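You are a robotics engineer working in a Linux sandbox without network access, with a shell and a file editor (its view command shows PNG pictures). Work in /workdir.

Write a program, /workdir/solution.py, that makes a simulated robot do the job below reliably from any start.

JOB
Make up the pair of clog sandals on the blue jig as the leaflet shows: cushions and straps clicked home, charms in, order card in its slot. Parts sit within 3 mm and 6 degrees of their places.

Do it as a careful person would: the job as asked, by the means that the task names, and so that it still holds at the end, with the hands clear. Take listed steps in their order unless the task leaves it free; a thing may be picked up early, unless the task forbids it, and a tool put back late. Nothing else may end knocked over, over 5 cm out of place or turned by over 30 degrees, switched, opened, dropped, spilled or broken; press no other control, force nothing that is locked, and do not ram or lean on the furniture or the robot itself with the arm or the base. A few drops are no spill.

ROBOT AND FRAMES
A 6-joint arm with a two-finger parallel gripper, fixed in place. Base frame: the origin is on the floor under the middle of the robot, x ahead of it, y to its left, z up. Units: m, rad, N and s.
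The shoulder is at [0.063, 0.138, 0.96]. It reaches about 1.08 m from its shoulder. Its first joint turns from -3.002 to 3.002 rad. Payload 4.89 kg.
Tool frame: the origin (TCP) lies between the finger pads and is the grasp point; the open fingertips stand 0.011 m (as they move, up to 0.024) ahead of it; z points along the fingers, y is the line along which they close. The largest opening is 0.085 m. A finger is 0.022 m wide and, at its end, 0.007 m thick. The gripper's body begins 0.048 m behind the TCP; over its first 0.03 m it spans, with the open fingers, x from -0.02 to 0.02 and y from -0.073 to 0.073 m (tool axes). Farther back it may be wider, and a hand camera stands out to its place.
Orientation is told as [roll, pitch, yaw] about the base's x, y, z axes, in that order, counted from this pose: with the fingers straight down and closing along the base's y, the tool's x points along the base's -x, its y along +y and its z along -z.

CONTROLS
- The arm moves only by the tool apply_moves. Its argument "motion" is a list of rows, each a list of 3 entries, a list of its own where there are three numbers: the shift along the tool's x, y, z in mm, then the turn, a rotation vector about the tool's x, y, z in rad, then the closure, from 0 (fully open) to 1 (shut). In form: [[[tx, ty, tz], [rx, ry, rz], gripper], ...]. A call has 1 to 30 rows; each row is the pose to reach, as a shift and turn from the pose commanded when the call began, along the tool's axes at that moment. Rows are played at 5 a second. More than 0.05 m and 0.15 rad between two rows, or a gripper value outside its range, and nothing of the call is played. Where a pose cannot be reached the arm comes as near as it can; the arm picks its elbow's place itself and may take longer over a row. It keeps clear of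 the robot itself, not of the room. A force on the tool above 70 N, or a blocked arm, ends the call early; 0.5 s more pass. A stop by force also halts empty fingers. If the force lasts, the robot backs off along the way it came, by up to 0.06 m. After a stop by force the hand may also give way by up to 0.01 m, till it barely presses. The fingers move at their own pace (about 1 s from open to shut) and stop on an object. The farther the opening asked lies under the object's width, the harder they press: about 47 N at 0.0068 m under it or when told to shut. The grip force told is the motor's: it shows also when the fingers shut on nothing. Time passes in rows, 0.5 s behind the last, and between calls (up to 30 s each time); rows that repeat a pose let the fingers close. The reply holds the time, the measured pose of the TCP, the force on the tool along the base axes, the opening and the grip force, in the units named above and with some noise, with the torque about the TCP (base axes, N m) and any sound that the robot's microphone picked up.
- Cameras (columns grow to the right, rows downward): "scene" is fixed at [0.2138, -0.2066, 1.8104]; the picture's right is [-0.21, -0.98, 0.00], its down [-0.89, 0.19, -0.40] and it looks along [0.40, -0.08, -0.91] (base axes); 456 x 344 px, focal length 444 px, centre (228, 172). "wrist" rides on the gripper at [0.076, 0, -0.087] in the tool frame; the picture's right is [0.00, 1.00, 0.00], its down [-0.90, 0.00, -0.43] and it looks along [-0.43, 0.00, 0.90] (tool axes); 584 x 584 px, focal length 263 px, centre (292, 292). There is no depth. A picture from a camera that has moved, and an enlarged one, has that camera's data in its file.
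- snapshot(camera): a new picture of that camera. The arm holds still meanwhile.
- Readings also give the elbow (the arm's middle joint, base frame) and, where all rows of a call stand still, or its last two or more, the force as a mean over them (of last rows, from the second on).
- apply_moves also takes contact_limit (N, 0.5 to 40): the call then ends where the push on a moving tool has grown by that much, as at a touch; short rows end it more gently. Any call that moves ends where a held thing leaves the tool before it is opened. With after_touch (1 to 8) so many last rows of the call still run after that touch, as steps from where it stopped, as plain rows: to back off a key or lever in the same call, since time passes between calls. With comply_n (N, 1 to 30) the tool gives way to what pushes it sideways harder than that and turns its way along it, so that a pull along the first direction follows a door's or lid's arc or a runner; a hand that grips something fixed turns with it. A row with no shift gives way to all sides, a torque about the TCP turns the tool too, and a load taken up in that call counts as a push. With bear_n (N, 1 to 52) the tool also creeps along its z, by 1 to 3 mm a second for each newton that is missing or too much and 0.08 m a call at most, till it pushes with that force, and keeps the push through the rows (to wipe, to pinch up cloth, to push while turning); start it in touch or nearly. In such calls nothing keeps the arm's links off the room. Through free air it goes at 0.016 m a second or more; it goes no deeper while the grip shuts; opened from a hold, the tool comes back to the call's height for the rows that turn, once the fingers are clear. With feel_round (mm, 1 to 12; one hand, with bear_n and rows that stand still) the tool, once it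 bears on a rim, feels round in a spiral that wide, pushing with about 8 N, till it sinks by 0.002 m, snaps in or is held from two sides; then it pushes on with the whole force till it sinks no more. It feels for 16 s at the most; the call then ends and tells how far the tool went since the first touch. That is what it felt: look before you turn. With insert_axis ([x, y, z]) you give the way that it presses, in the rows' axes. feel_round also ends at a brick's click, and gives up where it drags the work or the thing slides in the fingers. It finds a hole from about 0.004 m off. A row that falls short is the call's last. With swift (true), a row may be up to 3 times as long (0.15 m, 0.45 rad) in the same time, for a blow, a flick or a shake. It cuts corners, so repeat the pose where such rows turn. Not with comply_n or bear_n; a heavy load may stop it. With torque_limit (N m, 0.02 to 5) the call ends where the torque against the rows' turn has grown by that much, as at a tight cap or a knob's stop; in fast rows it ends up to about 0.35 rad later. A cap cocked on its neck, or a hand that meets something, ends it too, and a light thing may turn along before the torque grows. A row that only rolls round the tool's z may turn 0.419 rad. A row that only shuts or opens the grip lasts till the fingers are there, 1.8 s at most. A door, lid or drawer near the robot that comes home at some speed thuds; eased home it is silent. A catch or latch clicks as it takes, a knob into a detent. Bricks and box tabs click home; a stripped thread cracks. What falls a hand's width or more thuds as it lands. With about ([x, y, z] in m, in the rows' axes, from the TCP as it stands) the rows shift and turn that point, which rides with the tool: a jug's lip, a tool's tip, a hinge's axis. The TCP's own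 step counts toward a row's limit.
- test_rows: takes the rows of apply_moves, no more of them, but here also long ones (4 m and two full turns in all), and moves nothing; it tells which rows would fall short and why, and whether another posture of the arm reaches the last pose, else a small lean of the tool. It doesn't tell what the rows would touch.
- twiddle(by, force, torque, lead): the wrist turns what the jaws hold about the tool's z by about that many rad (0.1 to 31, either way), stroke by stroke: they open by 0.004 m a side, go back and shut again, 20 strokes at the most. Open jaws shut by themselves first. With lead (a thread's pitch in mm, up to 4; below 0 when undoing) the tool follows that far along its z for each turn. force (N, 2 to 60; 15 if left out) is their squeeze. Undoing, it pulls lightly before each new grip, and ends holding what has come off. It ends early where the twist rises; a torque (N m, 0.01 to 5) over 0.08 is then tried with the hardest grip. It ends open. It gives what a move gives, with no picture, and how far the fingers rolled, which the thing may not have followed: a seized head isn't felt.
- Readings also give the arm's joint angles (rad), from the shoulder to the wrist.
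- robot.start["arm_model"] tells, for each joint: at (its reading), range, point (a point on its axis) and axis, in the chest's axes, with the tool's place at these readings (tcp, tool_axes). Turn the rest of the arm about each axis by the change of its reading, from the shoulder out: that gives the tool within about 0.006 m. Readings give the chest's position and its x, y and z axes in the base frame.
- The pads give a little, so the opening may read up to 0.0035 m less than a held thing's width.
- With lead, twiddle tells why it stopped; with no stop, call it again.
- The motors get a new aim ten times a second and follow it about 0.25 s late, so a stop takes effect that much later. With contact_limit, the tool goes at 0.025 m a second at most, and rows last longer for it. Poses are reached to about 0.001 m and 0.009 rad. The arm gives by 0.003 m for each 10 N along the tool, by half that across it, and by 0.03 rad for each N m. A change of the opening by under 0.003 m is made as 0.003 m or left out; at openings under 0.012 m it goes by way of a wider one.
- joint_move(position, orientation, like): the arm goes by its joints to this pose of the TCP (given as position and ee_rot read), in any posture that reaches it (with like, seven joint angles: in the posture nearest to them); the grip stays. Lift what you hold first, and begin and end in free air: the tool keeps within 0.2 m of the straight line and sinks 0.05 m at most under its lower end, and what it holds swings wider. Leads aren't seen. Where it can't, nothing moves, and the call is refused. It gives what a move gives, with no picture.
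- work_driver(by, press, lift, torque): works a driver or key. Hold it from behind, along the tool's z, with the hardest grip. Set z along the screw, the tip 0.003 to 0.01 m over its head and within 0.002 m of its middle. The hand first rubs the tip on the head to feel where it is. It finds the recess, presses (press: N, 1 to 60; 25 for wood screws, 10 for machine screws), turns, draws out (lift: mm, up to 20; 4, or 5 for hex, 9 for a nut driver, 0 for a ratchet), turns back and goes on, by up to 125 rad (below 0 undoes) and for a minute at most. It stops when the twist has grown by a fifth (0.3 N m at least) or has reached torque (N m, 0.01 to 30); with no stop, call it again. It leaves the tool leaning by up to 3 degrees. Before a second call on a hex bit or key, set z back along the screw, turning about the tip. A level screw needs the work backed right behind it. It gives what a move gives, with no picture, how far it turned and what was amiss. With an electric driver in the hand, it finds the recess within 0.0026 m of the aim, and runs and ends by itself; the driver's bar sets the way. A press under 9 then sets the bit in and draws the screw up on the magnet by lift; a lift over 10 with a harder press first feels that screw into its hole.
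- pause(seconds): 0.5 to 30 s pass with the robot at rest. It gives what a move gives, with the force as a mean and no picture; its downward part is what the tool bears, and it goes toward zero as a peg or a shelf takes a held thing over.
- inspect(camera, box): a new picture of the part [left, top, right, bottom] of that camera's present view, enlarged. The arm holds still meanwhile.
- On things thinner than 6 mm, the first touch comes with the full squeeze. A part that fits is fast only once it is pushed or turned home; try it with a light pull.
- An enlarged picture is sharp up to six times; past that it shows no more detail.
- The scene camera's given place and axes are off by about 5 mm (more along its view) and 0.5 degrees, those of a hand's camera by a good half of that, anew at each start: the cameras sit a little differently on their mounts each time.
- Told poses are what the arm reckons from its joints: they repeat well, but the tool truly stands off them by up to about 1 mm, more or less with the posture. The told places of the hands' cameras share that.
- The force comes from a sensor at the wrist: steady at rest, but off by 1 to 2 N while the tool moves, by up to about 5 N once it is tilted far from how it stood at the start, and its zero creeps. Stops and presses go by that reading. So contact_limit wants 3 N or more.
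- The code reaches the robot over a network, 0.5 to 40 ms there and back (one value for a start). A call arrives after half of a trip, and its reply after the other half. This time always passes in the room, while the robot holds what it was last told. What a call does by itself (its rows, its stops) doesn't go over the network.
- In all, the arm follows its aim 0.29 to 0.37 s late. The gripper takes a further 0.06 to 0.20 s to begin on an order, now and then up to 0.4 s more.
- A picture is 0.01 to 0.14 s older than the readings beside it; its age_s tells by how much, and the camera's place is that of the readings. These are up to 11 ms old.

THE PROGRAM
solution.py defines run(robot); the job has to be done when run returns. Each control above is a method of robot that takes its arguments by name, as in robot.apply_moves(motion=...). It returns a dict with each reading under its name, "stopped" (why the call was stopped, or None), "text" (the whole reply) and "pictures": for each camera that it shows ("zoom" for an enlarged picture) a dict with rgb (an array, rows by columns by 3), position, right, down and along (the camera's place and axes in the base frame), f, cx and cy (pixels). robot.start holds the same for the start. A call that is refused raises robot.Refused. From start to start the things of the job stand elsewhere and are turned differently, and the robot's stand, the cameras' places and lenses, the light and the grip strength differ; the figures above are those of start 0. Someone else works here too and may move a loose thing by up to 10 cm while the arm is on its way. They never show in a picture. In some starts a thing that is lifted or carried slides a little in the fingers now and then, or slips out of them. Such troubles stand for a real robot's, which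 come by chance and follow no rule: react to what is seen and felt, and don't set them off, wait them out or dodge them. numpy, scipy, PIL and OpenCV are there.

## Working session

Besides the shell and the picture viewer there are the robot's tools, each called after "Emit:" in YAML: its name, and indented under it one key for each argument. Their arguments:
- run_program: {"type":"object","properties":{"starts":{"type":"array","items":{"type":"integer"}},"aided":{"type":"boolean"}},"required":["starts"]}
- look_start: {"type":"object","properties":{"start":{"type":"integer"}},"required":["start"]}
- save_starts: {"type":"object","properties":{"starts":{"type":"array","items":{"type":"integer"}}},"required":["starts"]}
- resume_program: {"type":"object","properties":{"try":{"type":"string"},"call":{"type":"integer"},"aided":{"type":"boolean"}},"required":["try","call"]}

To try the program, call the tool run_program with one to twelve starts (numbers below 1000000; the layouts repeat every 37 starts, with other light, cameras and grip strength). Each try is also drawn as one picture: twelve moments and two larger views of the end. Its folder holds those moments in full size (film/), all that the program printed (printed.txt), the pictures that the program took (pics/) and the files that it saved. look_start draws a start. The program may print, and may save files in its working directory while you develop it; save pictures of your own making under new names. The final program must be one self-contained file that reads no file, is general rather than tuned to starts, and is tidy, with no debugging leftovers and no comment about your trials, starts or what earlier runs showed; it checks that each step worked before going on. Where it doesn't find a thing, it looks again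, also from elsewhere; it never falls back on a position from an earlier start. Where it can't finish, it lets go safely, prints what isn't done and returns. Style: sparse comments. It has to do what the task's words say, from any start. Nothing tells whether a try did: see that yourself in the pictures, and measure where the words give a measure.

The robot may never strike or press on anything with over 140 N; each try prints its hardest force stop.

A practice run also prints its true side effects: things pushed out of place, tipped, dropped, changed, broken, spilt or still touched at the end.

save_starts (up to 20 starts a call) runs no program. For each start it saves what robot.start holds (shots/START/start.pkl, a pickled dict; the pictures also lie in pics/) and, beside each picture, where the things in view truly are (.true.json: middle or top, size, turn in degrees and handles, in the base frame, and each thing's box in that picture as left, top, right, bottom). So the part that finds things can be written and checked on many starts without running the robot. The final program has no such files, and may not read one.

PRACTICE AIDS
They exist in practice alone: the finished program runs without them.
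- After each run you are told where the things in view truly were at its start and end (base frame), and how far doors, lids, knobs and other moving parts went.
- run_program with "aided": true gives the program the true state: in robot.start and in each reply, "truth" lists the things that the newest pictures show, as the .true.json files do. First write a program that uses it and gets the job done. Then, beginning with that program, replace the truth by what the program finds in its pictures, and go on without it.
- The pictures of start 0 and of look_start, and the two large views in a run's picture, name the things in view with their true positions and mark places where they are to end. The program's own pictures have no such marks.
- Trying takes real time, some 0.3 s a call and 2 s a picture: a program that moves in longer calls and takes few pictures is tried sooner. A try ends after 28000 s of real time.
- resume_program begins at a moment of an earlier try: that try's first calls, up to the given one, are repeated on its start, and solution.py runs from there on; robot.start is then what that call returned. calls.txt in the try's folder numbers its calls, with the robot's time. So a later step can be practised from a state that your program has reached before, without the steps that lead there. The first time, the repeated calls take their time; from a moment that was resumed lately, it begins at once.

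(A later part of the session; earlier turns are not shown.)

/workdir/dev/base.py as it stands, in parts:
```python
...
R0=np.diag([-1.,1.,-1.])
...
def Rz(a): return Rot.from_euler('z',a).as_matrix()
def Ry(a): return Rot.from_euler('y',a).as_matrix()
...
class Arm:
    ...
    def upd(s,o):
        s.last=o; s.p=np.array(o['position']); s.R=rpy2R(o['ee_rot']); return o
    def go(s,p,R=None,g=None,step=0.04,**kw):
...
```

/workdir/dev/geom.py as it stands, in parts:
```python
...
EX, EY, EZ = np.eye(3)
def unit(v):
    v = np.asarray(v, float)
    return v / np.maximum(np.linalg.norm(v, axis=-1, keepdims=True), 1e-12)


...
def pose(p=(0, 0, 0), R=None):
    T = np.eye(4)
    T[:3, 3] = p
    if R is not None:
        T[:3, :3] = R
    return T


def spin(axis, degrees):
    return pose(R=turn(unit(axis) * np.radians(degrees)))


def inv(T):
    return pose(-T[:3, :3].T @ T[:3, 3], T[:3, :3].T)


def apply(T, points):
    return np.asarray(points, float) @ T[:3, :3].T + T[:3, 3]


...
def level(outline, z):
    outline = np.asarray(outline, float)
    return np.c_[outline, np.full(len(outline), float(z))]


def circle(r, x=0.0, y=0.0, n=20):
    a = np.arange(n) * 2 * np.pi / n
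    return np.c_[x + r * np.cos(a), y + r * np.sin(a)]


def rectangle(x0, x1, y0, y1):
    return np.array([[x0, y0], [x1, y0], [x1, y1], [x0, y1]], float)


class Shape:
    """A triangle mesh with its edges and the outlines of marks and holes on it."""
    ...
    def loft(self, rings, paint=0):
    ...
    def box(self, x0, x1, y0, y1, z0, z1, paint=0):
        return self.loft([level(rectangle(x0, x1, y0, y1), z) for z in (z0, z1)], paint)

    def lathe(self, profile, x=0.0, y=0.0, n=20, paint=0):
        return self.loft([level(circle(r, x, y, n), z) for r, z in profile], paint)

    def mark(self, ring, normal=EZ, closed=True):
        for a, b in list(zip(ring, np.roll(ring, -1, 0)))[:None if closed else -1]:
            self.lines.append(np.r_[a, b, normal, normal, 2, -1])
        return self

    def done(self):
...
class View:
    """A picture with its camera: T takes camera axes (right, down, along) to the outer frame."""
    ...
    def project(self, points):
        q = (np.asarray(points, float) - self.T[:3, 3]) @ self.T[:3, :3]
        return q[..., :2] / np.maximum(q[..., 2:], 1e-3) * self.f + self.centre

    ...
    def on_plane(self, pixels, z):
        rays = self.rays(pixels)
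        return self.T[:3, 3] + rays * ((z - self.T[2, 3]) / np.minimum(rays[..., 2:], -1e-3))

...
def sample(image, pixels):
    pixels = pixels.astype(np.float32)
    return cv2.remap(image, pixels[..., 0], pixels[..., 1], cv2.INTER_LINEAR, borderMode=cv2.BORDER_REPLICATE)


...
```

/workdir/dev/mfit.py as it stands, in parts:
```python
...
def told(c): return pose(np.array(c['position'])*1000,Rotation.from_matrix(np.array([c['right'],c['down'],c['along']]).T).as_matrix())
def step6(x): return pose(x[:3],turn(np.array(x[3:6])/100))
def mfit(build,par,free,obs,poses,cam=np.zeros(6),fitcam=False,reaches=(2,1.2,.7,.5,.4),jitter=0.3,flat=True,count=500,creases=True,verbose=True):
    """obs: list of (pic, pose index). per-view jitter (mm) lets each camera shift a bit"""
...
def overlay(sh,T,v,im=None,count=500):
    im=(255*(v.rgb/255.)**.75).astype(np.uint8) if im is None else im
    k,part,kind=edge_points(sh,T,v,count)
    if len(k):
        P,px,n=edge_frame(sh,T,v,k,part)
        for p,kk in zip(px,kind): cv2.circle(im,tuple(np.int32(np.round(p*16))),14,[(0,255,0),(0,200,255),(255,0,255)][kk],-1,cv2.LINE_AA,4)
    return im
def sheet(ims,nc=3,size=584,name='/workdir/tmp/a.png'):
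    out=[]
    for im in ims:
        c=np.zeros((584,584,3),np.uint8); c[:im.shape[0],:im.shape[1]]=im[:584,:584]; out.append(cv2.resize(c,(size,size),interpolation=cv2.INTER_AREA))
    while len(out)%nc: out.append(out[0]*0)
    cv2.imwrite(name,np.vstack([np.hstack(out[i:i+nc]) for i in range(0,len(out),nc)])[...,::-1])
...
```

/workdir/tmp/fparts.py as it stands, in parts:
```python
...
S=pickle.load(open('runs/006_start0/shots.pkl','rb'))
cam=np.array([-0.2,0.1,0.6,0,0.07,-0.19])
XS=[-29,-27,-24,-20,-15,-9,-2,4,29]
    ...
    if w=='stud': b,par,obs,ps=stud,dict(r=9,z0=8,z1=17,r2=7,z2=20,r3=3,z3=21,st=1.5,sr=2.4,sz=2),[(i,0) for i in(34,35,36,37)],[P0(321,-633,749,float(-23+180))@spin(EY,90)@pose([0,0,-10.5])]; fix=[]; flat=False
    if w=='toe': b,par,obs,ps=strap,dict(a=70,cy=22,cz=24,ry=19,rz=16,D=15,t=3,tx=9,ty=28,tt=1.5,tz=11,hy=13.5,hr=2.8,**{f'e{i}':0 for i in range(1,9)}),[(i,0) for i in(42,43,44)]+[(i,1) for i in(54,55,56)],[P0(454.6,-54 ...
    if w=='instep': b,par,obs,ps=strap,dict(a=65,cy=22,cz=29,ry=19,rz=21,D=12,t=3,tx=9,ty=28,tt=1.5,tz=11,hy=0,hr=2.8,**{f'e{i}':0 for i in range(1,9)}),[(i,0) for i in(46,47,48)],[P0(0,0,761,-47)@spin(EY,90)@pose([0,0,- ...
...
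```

View /workdir/tmp/a.png

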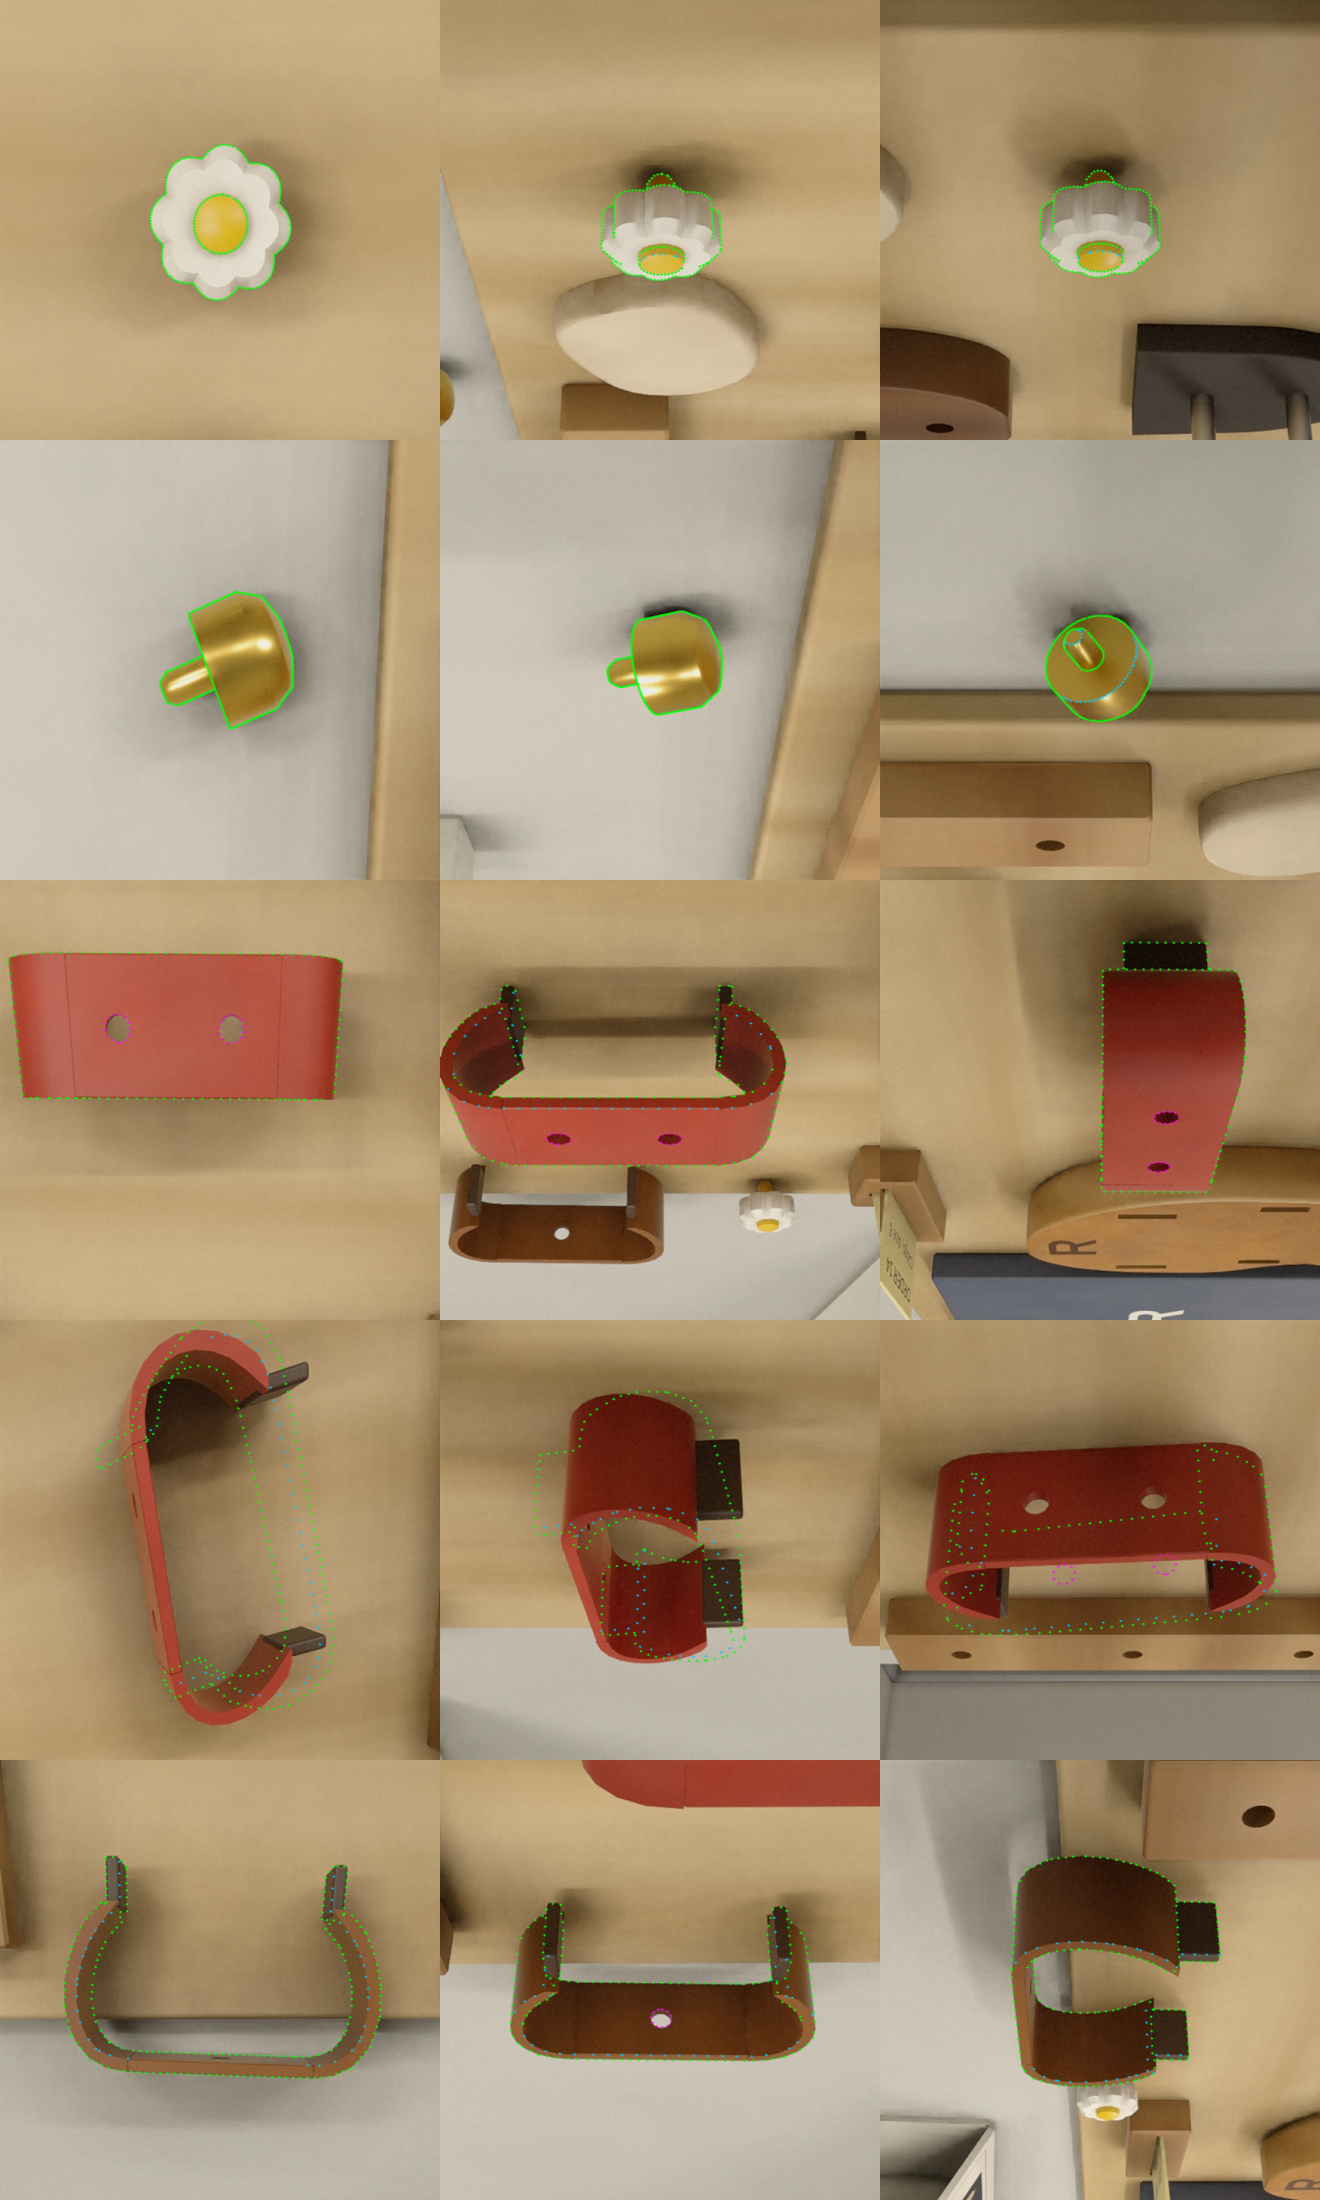

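```bash
cd /workdir; sed -i 's/P0(942,-119,764,-125)@spin(EY,-90)/P0(942,-119,764,-125)@spin(EY,90)/' tmp/fparts.py; sed -i 's/0.1,0.6,0/0.1,1.1,0/' tmp/fparts.py; python3 tmp/fparts.py toe | grep -v cam; cat > tmp/fsole.py <<'E'
import sys; sys.path.insert(0,'dev')
from mfit import *
from scipy.interpolate import PchipInterpolator as Pc
S=pickle.load(open('runs/006_start0/shots.pkl','rb'))
cam=np.array([-0.2,0.1,1.1,0,0.07,-0.19])
X=np.array([-30,-28,-24,-18,-10,0,15,30,45,60,75,90,105,120,135,150,165,178,189,197,203,207.])
ZT=lambda x:np.interp(x,[25,40,55,70,85,100],[40,38.5,34,28,23.5,22])
ZB=lambda x:np.interp(x,[28,45,60,75,90,105,175,207],[24,22,16,8,2,0,0,3])
T=pose([615,-269,749])@spin(EZ,-45)@pose([-78.7,-194.2,0])
# outline from colour in the near-vertical views
v=View(S[0][1],told(S[0][1])); v2=View(S[14][1],told(S[14][1]))
par={}
for i,x in enumerate(X):
    y=np.arange(-50,50,.25); vv=v2 if x>15 else v
    c=sample(vv.rgb,vv.project(apply(T,np.c_[y*0+np.clip(x,-28.5,205.5),y,y*0+ZT(x)]))[None])[0].astype(float)
    m=(c[:,2]/c[:,0]<0.52)&(c[:,0]>60); j=np.nonzero(m)[0]
    par[f'a{i}'],par[f'b{i}']=y[j[0]],y[j[-1]]
    par[f't{i}'],par[f'u{i}']=ZT(x),ZB(x)
for i,w in enumerate([6,11.5,17,22,25.5,27.5]): par[f'a{i}'],par[f'b{i}']=-w,w
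print([(par[f'a{i}'],par[f'b{i}']) for i in range(len(X))])
par.update(x0=-30,x1=207,hr=3.6,hx=12.1,fx=161.6,fy=3.7,fl=11,rx=113.1,ry=-3,rl=8.5,sy=28,sw=2,zt=22,zh=40,bv=1)
def sole(p,side=1):
    xs=X.copy(); xs[0]=p['x0']; xs[-1]=p['x1']; R=[]
    for i,x in enumerate(xs):
        a,b,t,u=(p[f'{c}{i}'] for c in'abtu')
        if x<20:t,u=p['zh'],p['zh']-16
        if x>100:t=p['zt']
        if 100<x<160:u=0
        R.append([(x,a*side,u),(x,b*side,u),(x,b*side,t),(x,a*side,t)])
    s=Shape().loft(R)
    for x in(-p['hx'],p['hx']): s.mark(level(circle(p['hr'],x),p['zh']))
    for x,y,l in((p['fx'],p['fy'],p['fl']),(p['rx'],p['ry'],p['rl'])):
        for d in(-p['sy'],p['sy']): s.mark(level(rectangle(x-l,x+l,side*y+d-p['sw'],side*y+d+p['sw']),p['zt']))
    return s.done()
obs=[(S[i][1],0) for i in(14,15,16,17,44,0,1,2,4,5,6,7)]
free=[k for k in par if not(k[0] in'tu' and k[1:].isdigit() and (X[int(k[1:])]<20 or (X[int(k[1:])]>100 and (k[0]=='t' or X[int(k[1:])]<160)))) and k!='bv']
par,ps,_,V=mfit(sole,par,free,obs,[T],cam,reaches=(2.5,1.5,1,.7),jitter=.5,count=700,creases=False)
pickle.dump((par,ps),open('tmp/sole.pkl','wb'))
sh=sole(par); sheet([overlay(sh,ps[0],V[i],count=400) for i in(0,1,2)])
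for c in'abtu': print(c,[round(float(par[f'{c}{i}']),1) for i in range(len(X))])
E
time python3 tmp/fsole.py | cut -c1-3000 | sed 's/np.float64//g' | grep -v "^{'a0" ; python3 -c "
import pickle;p=pickle.load(open('/workdir/tmp/sole.pkl','rb'))[0];print({k:round(float(v),2) for k,v in p.items() if not k[1:].isdigit() or k[0]=='x'})"
```

```text
== toe
med resid mm [0.039 0.079 0.048 0.11  0.057 0.084] jit [0.31 0.2  0.31 0.37 0.4  0.26]
{'rz': 15.4, 'D': 15.0, 't': 3.04, 'tx': 9.67, 'ty': 28.05, 'tt': 1.58, 'tz': 10.9, 'hy': 13.52, 'hr': 2.94, 'e1': 0.7, 'e2': 1.66, 'e3': 1.37, 'e4': 0.27, 'e5': -0.6, 'e6': -0.81, 'e7': 0.03, 'e8': 1.17}
pose [ 454.8  -548.57  749.07] [  0.    -0.   -45.04]
pose [ 955.11 -102.9   764.  ] [ 97.81  45.16 -97.81]
[[22.0, 39.4], [28.8, 39.1], [35.4, 36.9], [39.7, 32.3], [41.0, 26.7], [40.1, 21.4], [37.7, 16.6], [34.2, 12.2], [29.0, 8.5]]
[(-6, 6), (-11.5, 11.5), (-17, 17), (-22, 22), (-25.5, 25.5), (-27.5, 27.5), ((-50.0), (49.75)), ((-50.0), (49.75)), ((-33.5), (46.0)), ((-32.5), (34.5)), ((-49.25), (49.75)), ((-36.0), (32.0)), ((-46.25), (38.25)), ((-50.0), (49.75)), ((-39.5), (48.75)), ((-38.5), (48.0)), ((-50.0), (49.75)), ((-43.75), (49.75)), ((-22.5), (35.25)), ((-46.25), (48.75)), ((-50.0), (49.75)), ((-49.25), (49.75))]
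med resid mm [0.077 0.101 0.103 0.104 0.098 0.249 0.229 0.636 0.239 0.336 0.07  1.337] jit [0.19 0.17 0.45 0.29 0.48 0.43 0.29 0.03 0.61 0.12 0.22 0.22]
cam [-0.2, 0.1, 1.1, 0.0, 0.07, -0.19]
pose [ 422.17 -351.3   748.23] [  0.    -0.   -44.54]
a [-2.4, -10.5, -15.5, -19.7, -23.4, -25.9, -52.0, -51.7, -30.8, -32.1, -54.2, -34.1, -44.8, -45.1, -38.7, -37.1, -49.3, -42.5, -18.1, -47.4, -50.1, -51.6]
b [2.5, 10.5, 15.6, 20.4, 24.2, 25.9, 48.9, 47.4, 48.1, 35.8, 51.5, 32.1, 39.1, 45.7, 49.3, 47.9, 46.1, 46.1, 31.3, 46.7, 45.9, 46.3]
t [40.0, 40.0, 40.0, 40.0, 40.0, 40.0, 40.0, 41.4, 37.9, 33.3, 25.5, 22.1, 22.0, 22.0, 22.0, 22.0, 22.0, 22.0, 22.0, 22.0, 22.0, 22.0]
u [24.0, 24.0, 24.0, 24.0, 24.0, 24.0, 24.0, 23.9, 23.7, 17.8, 12.1, -0.9, 0.0, 0.0, 0.0, 0.0, -2.1, -0.6, -0.3, 0.2, 2.7, 8.5]
{'x0': -30.33, 'x1': 206.35, 'hr': 3.39, 'hx': 12.01, 'fx': 160.78, 'fy': 2.61, 'fl': 10.51, 'rx': 112.69, 'ry': -3.95, 'rl': 8.5, 'sy': 28.05, 'sw': 2.2, 'zt': 22.62, 'zh': 40.49, 'bv': 1.0}
real	0m28.404s
user	0m34.351s
sys	0m0.278s
```

View /workdir/tmp/a.png

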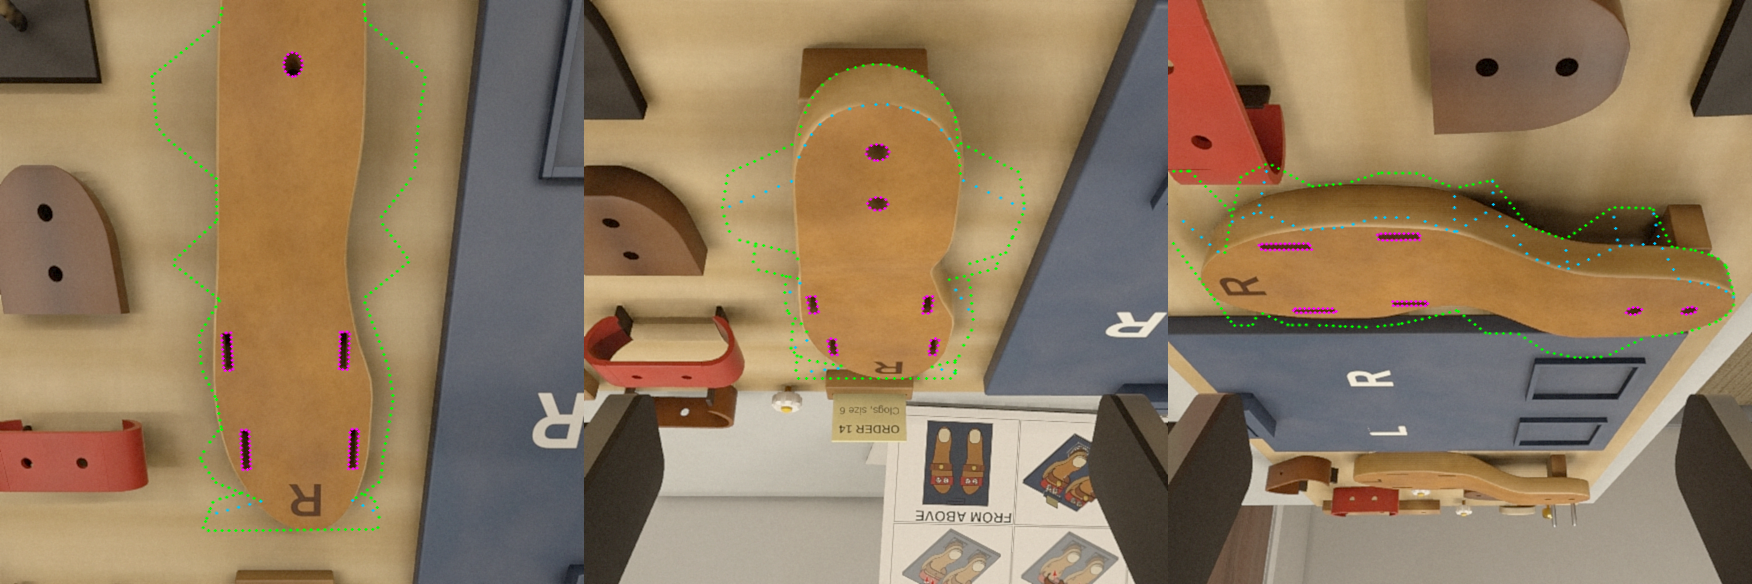

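```bash
cd /workdir; python3 - <<'E'
s=open('tmp/fsole.py').read()
a=s.index("for i,x in enumerate(X):\n    y=np"); b=s.index("par.update(x0")
s=s[:a]+'''def bk(ps):
    o=[]
    for p in ps:
        z=30
        for _ in range(5): q=apply(inv(T),v2.on_plane(np.array(p,float),749+z)); z=ZT(q[0])
        o.append(q)
    return np.array(o)
A=bk([(221,0),(219,60),(217,150),(217,250),(215,330),(216,390),(224,440),(240,485),(262,512),(290,527)]);B=bk([(364,0),(367,60),(365,130),(356,200),(348,260),(352,310),(368,360),(373,400),(369,450),(357,490),(335,517),(308,528)])
for i,x in enumerate(X):
    par[f'a{i}'],par[f'b{i}']=np.interp(x,A[:,0],A[:,1]),np.interp(x,B[:,0],B[:,1])
    par[f't{i}'],par[f'u{i}']=ZT(x),ZB(x)
for i,w in enumerate([3,10.5,15.5,20,24,26]): par[f'a{i}'],par[f'b{i}']=-w,w
'''+s[b:]
s=s.replace("and k!='bv']","and k not in('bv','fy')]").replace("fy=3.7","fy=3.6").replace("(14,15,16,17,44,0,1,2,4,5,6,7)","(14,15,16,17,44,0,1,4,5,6)").replace("(2.5,1.5,1,.7)","(2,1.5,1,.7,.5)")
open('tmp/fsole.py','w').write(s)
E
time python3 tmp/fsole.py | cut -c1-3000 | sed 's/np.float64//g' | grep -v "^{'a0" ; python3 -c "
import pickle;p=pickle.load(open('/workdir/tmp/sole.pkl','rb'))[0];print({k:round(float(v),2) for k,v in p.items() if not k[1:].isdigit() or k[0]=='x'})"
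```

```text
med resid mm [0.076 0.083 0.107 0.088 0.067 0.183 0.165 0.193 0.193 0.087] jit [0.35 0.31 0.65 0.35 0.47 0.47 0.35 0.76 0.16 0.38]
cam [-0.2, 0.1, 1.1, 0.0, 0.07, -0.19]
pose [ 422.12 -351.35  748.6 ] [  0.    -0.   -44.88]
a [-2.3, -10.4, -15.6, -19.7, -23.4, -25.7, -27.0, -29.1, -30.3, -31.7, -33.4, -35.8, -36.1, -37.5, -38.0, -36.3, -32.7, -27.2, -20.3, -13.0, -4.3, 3.4]
b [2.2, 10.4, 15.7, 20.5, 24.2, 26.3, 26.9, 27.4, 25.9, 23.6, 23.4, 26.5, 30.3, 36.4, 40.1, 39.6, 39.3, 36.8, 33.1, 27.8, 23.0, 15.8]
t [40.0, 40.0, 40.0, 40.0, 40.0, 40.0, 40.0, 39.5, 38.2, 33.1, 26.8, 22.0, 22.0, 22.0, 22.0, 22.0, 22.0, 22.0, 22.0, 22.0, 22.0, 22.0]
u [24.0, 24.0, 24.0, 24.0, 24.0, 24.0, 24.0, 25.2, 23.4, 17.2, 9.4, 3.7, 0.0, 0.0, 0.0, 0.0, 0.1, -0.9, 0.1, 1.0, 3.9, -1.2]
{'x0': -30.38, 'x1': 206.62, 'hr': 3.39, 'hx': 12.02, 'fx': 160.78, 'fy': 3.6, 'fl': 10.5, 'rx': 112.73, 'ry': -3.25, 'rl': 8.5, 'sy': 28.03, 'sw': 2.2, 'zt': 22.18, 'zh': 40.12, 'bv': 1.0}
real	0m37.457s
user	0m45.209s
sys	0m0.324s
```

View /workdir/tmp/a.png

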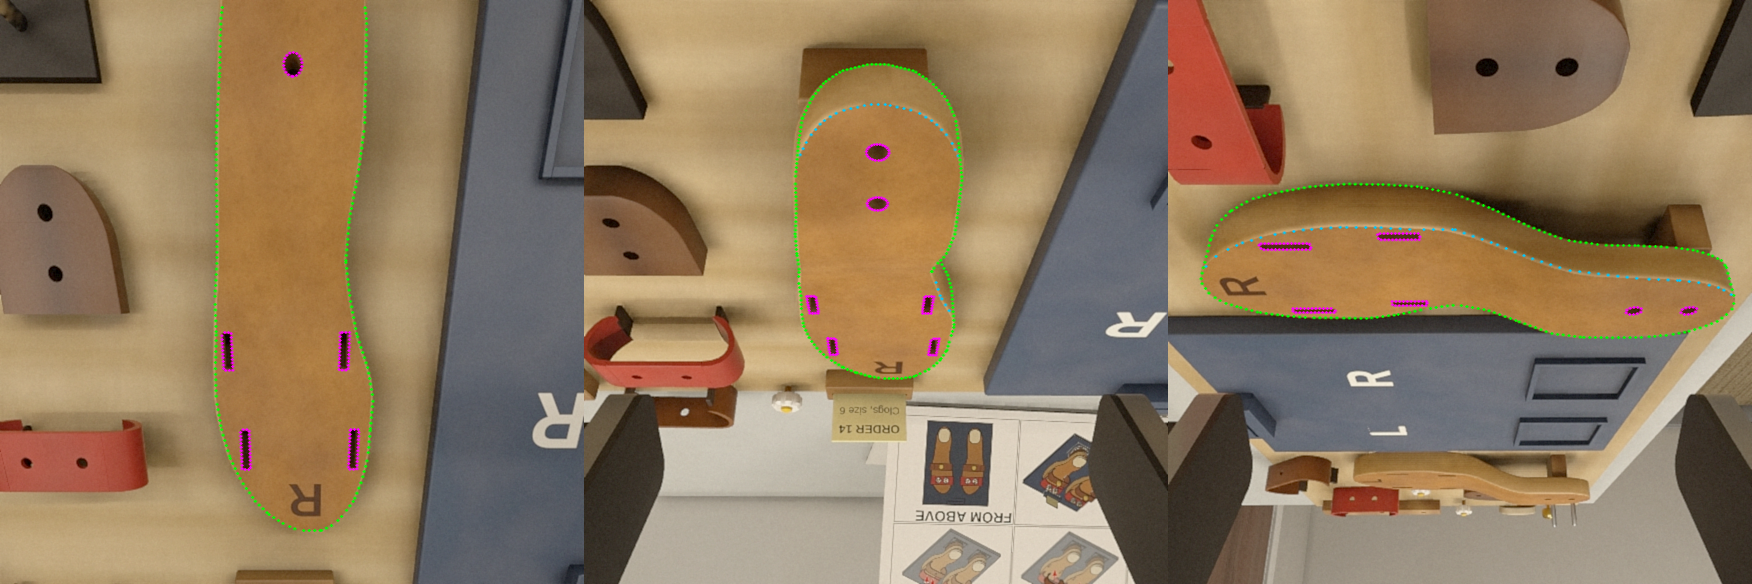

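```bash
cd /workdir; cat > dev/models.py <<'E'
from geom import *

BLACK, BROWN, TAN, CREAM, RED, WHITE, GOLD, BLUE, WOOD, GREY, STEEL = range(11)

HEEL_SIDE = np.array([(-29.2, 7.2), (-27.3, 11.6), (-24.2, 15.7), (-20.2, 19.1), (-15.1, 22.1), (-9.1, 24.8),
                      (-2, 26.4), (4, 27.0), (29.3, 27.7)])
CUSHION_SIDE = np.array([(25.2, 3.5), (24.2, 8.8), (22.2, 13.3), (19.2, 16.8), (14.2, 19.6), (7, 20.9)])
# Along the right sole: x, the two sides' y, top and bottom.
SOLE_SECTIONS = np.array([
    (-30.3, -2.3, 2.3, 40, 24), (-28, -10.4, 10.4, 40, 24), (-24, -15.6, 15.6, 40, 24), (-18, -20, 20, 40, 24),
    (-10, -23.8, 23.8, 40, 24), (0, -26, 26, 40, 24), (15, -27.3, 27, 40, 24), (30, -29.1, 27.3, 39.6, 24),
    (45, -30.3, 25.9, 38.1, 23), (60, -31.7, 23.6, 33.1, 17.2), (75, -33.4, 23.4, 26.8, 9.4),
    (90, -35.2, 26.3, 22.4, 3.2), (105, -36.3, 30.6, 22, 0), (120, -37.5, 36.2, 22, 0), (135, -37.9, 39.8, 22, 0),
    (150, -36.3, 40, 22, 0), (165, -32.7, 39.2, 22, 0), (178, -27.2, 36.8, 22, 0), (189, -20.3, 33.1, 22, 0),
    (197, -13, 27.8, 22, 1), (203, -4.3, 22.8, 22, 2), (206.6, 3.6, 15.6, 22, 2)])
TOE_SLOTS, INSTEP_SLOTS = (160.8, 3.5, 10.5), (112.7, -3.3, 8.5)
TOE_ARCH = [(22, 39.4), (28.8, 39.1), (35.4, 36.9), (39.7, 32.3), (41, 26.7), (40.2, 21.4), (37.7, 16.6),
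            (34.2, 12.2), (29.2, 8.8)]
INSTEP_ARCH = [(22, 49.4), (28.6, 49.1), (35.1, 46.5), (39.6, 40.7), (41, 33.5), (40.3, 26.6), (38.3, 20.3),
               (35.1, 14.6), (29.8, 9.4)]
JIG_TOP, POCKET_X, POCKET_Y, CARD_X = 15.0, -98.6, 56.5, 135.0


def mirrored(side):
    return np.r_[side * [1, -1], side[::-1]]


def tip_shape():
    shape = Shape().loft([level(mirrored(HEEL_SIDE), z) for z in (0, 8)], BLACK)
    for x in (-12, 12):
        shape.lathe([(3, 8), (3, 43.3), (1.8, 45)], x, n=14, paint=STEEL)
    return shape.done()


def heel_shape():
    shape = Shape().loft([level(mirrored(HEEL_SIDE), z) for z in (0, 16)], BROWN)
    for x in (-12, 12):
        shape.mark(level(circle(3.52, x), 16)).mark(level(circle(3.52, x), 0), -EZ)
    return shape.done()


def sole_shape(side):
    shape = Shape().loft([[(x, -side * a, low), (x, -side * b, low), (x, -side * b, top), (x, -side * a, top)]
                          for x, a, b, top, low in SOLE_SECTIONS], TAN)
    for x in (-12, 12):
        shape.mark(level(circle(3.4, x), 40))
    for x, y, half in (TOE_SLOTS, INSTEP_SLOTS):
        for y in (-side * y - 28, -side * y + 28):
            shape.mark(level(rectangle(x - half, x + half, y - 2.2, y + 2.2), 22))
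    return shape.done()


def cushion_shape():
    outline = mirrored(np.r_[CUSHION_SIDE, CUSHION_SIDE[::-1] * [-1, 1]])
    return Shape().loft([level(outline * k, z) for k, z in ((1, 0), (1, 6.5), (0.97, 8.2), (0.9, 9))], CREAM).done()


def strap_shape(arch, half, tab, holes, paint):
    arch = np.array(arch)
    path = np.r_[arch[::-1] * [-1, 1], arch]
    steps = unit(np.diff(path, axis=0))
    inward = unit(np.r_[steps[:1], steps] + np.r_[steps, steps[-1:]])[:, ::-1] * [1, -1]
    shape = Shape().loft([[(-half, *o), (half, *o), (half, *i), (-half, *i)]
                          for o, i in zip(path, path + 3.05 * inward)], paint)
    for y in (-28, 28):
        shape.box(-tab, tab, y - 1.6, y + 1.6, 0, 10.6, BLACK)
    for y in holes:
        shape.mark(level(circle(2.97, 0, y), arch[0, 1])).mark(level(circle(2.97, 0, y), arch[0, 1] - 3), -EZ)
    return shape.done()


def stem(shape):
    return shape.lathe([(1.6, 0), (2.6, 1.5), (2.6, 8)], n=14, paint=GOLD).done()


def daisy_shape():
    petals = circle(1, n=48) * np.tile([11.02, 10.86, 10.28, 9.52, 10.28, 10.86], 8)[:, None]
    shape = Shape().loft([level(petals * k, z) for k, z in ((1, 8.1), (1, 15.05), (0.82, 17.1))], WHITE)
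    return stem(shape.lathe([(4.15, 17.1), (4.05, 18.55), (1.5, 19.55)], n=16, paint=GOLD))


def stud_shape():
    return stem(Shape().lathe([(9.02, 8), (9.02, 16.1), (6.97, 19.55), (3, 21.1)], n=28, paint=GOLD))


def card_shape():
    return Shape().box(-0.8, 0.8, -25, 25, 0, 45, CREAM).done()


def jig_shape(pockets):
    shape = Shape().loft([level(rectangle(i - 149.7, 149.7 - i, i - 119.7, 119.7 - i), z)
                          for i, z in ((0.4, 0), (0, 0.4), (0, 14.3), (0.4, 14.7))], BLUE)
    shape.box(CARD_X - 10.8, CARD_X + 10.8, -31.9, 31.9, 14.7, 28.7, BLUE)
    shape.mark(level(rectangle(CARD_X - 1.4, CARD_X + 1.4, -25.7, 25.7), 28.7))
    shape.mark(level([(25.5, 66.4), (54.7, 66.4), (54.7, 59.9), (30.6, 59.9), (30.6, 44.2), (25.5, 44.2)], 14.7))
    shape.mark(level([(36, -50.3), (25.5, -50.3), (25.5, -44), (54.7, -44), (54.7, -58)], 14.7), closed=False)
    x0, x1 = POCKET_X - 30.1, POCKET_X + 30.1
    for y in (-POCKET_Y, POCKET_Y) if pockets else ():
        for bar in ((x0 - 3.8, x1 + 3.8, y - 32.8, y - 29), (x0 - 3.8, x1 + 3.8, y + 29, y + 32.8),
                    (x0 - 3.8, x0, y - 29, y + 29), (x1, x1 + 3.8, y - 29, y + 29)):
            shape.box(*bar, 14.7, 18.8, BLUE)
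    return shape.done()
E
cat > dev/ex1.py <<'E'
def run(robot):
    a=Arm(robot)
    W=Rz(-np.pi/4)
    J=np.array([0.63675,-0.28873,0])
    def P(u,v,z): return J+W@np.array([u,v,z])
    out=[]
    def keep(n,z): out.append((n,z,a.p,a.R,a.last['grip_width']))
    a.go(P(-0.05,0,0.95),W@R0)
    a.go(P(-0.03,0,0.85),W@R0)
    for g in(0,0.25,0.5,0.75,1.0):
        o=a.upd(robot.apply_moves(motion=[[[0,0,0],[0,0,0],g]]*3)); a.g=g
        a.go(P(-0.03,0,0.80),W@R0); p0=a.p
        o=a.go(P(-0.03,0,0.765),W@R0,contact_limit=4,step=0.002); print(g,o['grip_width'],o['position'],o['ft_force'],o['stopped'])
        o=a.upd(robot.pause(seconds=0.5)); print('   ',o['position'],o['ft_force'])
        a.go(P(-0.03,0.2,0.9),W@R0)
        keep('w',robot.inspect(camera='wrist',box=[130,250,454,574])['pictures']['zoom'])
    print(o['text'])
    a.go(P(0,0,1.1),W@R0)
    sc=robot.start['pictures']['scene']
    for g,roll in((0,0),(0.75,0),(0.75,90)):
        R=W@Ry(-1.1)@R0@Rz(np.radians(roll))
        a.go(P(0.0,0,1.15),R,g=g); a.go(P(0.0,0,1.15),R)
        d=a.p-0.1*R[:,2]-sc['position']; u=d@sc['right']/(d@sc['along'])*sc['f']+228; v=d@sc['down']/(d@sc['along'])*sc['f']+172
        keep('s',robot.inspect(camera='scene',box=[int(u-100),int(max(0,v-100)),int(u+100),int(v+100)])['pictures']['zoom'])
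    pickle.dump(out,open('shots.pkl','wb'))
E
cat dev/base.py dev/ex1.py > solution.py
```

```text
(no output)
```

Emit:
run_program:
  starts: [0]

```text
start 0: the program ran to its end; ended at 63 s after 42 calls; force stops 0; side effects: none; picture: runs/007_start0/film.png
truly, at the start (base frame, m): pinned heel tip middle [0.769, 0.044, 0.771], turned -27.0 degrees; clog heel middle [0.812, -0.041, 0.757], turned 130.0 degrees; left clog sole middle [0.757, -0.127, 0.769], turned -45.0 degrees; daisy charm middle [0.904, 0.01, 0.759], turned -153.0 degrees; daisy charm middle [0.853, -0.11, 0.759], turned -14.0 degrees; stud charm middle [0.839, 0.106, 0.759], turned -138.0 degrees; pinned heel tip middle [0.329, -0.414, 0.771], turned -45.0 degrees; clog heel middle [0.392, -0.477, 0.757], turned -45.0 degrees; right clog sole middle [0.484, -0.414, 0.769], turned -45.0 degrees; daisy charm middle [0.29, -0.506, 0.759], turned 131.0 degrees; daisy charm middle [0.571, -0.593, 0.759], turned 121.0 degrees; stud charm middle [0.321, -0.633, 0.749], turned -23.0 degrees; order card middle [0.598, -0.535, 0.774], turned -135.0 degrees; heel cushion middle [0.882, 0.093, 0.752], turned 134.0 degrees; heel cushion middle [0.334, -0.551, 0.753], turned 161.0 degrees; toe strap middle [0.942, -0.119, 0.764], turned -125.0 degrees
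truly, at the end (base frame, m): pinned heel tip middle [0.769, 0.044, 0.771], turned -27.0 degrees; clog heel middle [0.812, -0.041, 0.757], turned 130.0 degrees; daisy charm middle [0.904, 0.01, 0.759], turned -153.0 degrees; daisy charm middle [0.853, -0.11, 0.759], turned -14.0 degrees; stud charm middle [0.839, 0.106, 0.759], turned -138.0 degrees; pinned heel tip middle [0.329, -0.414, 0.771], turned -45.0 degrees; clog heel middle [0.392, -0.477, 0.757], turned -45.0 degrees; right clog sole middle [0.484, -0.414, 0.769], turned -45.0 degrees; daisy charm middle [0.29, -0.506, 0.759], turned 131.0 degrees; daisy charm middle [0.571, -0.593, 0.759], turned 121.0 degrees; stud charm middle [0.321, -0.633, 0.749], turned -23.0 degrees; order card middle [0.598, -0.535, 0.774], turned -135.0 degrees; heel cushion middle [0.883, 0.093, 0.752], turned 134.0 degrees; heel cushion middle [0.334, -0.551, 0.753], turned 161.0 degrees; toe strap middle [0.942, -0.119, 0.764], turned -125.0 degrees; toe strap middle [0.455, -0.55, 0.769], turned -45.0 degrees
0 0.0852 [0.6159, -0.2677, 0.774] [0.7, -0.5, 1.0] stopped in row 16: the force on the tool changed by as much as was asked; the commanded pose now lies on the row's line, as far along as the tool got
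    [0.6159, -0.2677, 0.774] [0.6, -0.3, 0.6]
0.25 0.0643 [0.6161, -0.267, 0.7812] [1.2, -0.1, 0.9] stopped in row 12: the force on the tool changed by as much as was asked; the commanded pose now lies on the row's line, as far along as the tool got
    [0.616, -0.2671, 0.7813] [1.2, -0.1, 0.6]
0.5 0.0424 [0.6162, -0.2672, 0.7855] [1.0, -0.7, 1.3] stopped in row 10: the force on the tool changed by as much as was asked; the commanded pose now lies on the row's line, as far along as the tool got
    [0.6162, -0.2672, 0.7855] [0.7, -0.6, 0.9]
0.75 0.0211 [0.616, -0.2677, 0.7875] [1.1, -0.3, 2.2] stopped in row 9: the force on the tool changed by as much as was asked; the commanded pose now lies on the row's line, as far along as the tool got
    [0.616, -0.2677, 0.7875] [0.7, -0.1, 1.8]
1.0 0.0 [0.6153, -0.2675, 0.7872] [0.8, -0.7, 0.9] stopped in row 9: the force on the tool changed by as much as was asked; the commanded pose now lies on the row's line, as far along as the tool got
    [0.6153, -0.2675, 0.7872] [0.5, -0.6, 0.4]
time_s: 47.2
position: [0.6153, -0.2675, 0.7872]
ee_rot: [0.0, 0.0, -0.782]
ft_force: [0.5, -0.6, 0.4]
mean force: [0.74, -0.75, 0.44]
moment: [0.08, 0.08, -0.01]
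grip_width: 0.0
grasp_force: 34.7
joint angles: [-0.668, 0.581, 0.0, 1.806, 2.388, 1.571, 0.115]
elbow: [0.2481, -0.1391, 1.3147]
chest position: [0.0001, -0.0, 0.96]
chest axes: [[1.0, 0.0, 0.0], [0.0, 1.0, 0.0], [0.0, 0.0, 1.0]]
```

```bash
cd /workdir; cat > tmp/g.py <<'E'
import sys; sys.path.insert(0,'dev')
from mfit import *
S=pickle.load(open('runs/007_start0/shots.pkl','rb'))
ims=[(255*(S[i][1]['rgb']/255.)**.6).astype(np.uint8) for i in(0,2,3)]
for i in(5,6,7):
    n,c,p,R,w=S[i]; v=View(c,told(c)); T=pose(p*1000,R)
    # rectify onto the tool plane facing the camera
    ax=1 if i<7 else 0
    a,z=np.meshgrid(np.arange(-146,146,.5),np.arange(-250,42,.5))
    P=np.zeros(a.shape+(3,)); P[...,ax]=a; P[...,2]=z
    im=sample(v.rgb,v.project(apply(T,P))); im=(255*(im/255.)**.6).astype(np.uint8)
    for k in range(-140,141,20): cv2.line(im,((k+146)*2,0),((k+146)*2,583),(0,255,0) if k else (255,0,0),1) if k%40==0 else None
    for k in range(-240,41,40): cv2.line(im,(0,(k+250)*2),(583,(k+250)*2),(0,255,0) if k else (255,0,0),1)
    ims.append(im); print(apply(inv(T),v.T[:3,3]).round())
sheet(ims)
E
python3 tmp/g.py
```

```text
[-429. -244. -616.]
[-427. -240. -618.]
[-244.  427. -617.]
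```

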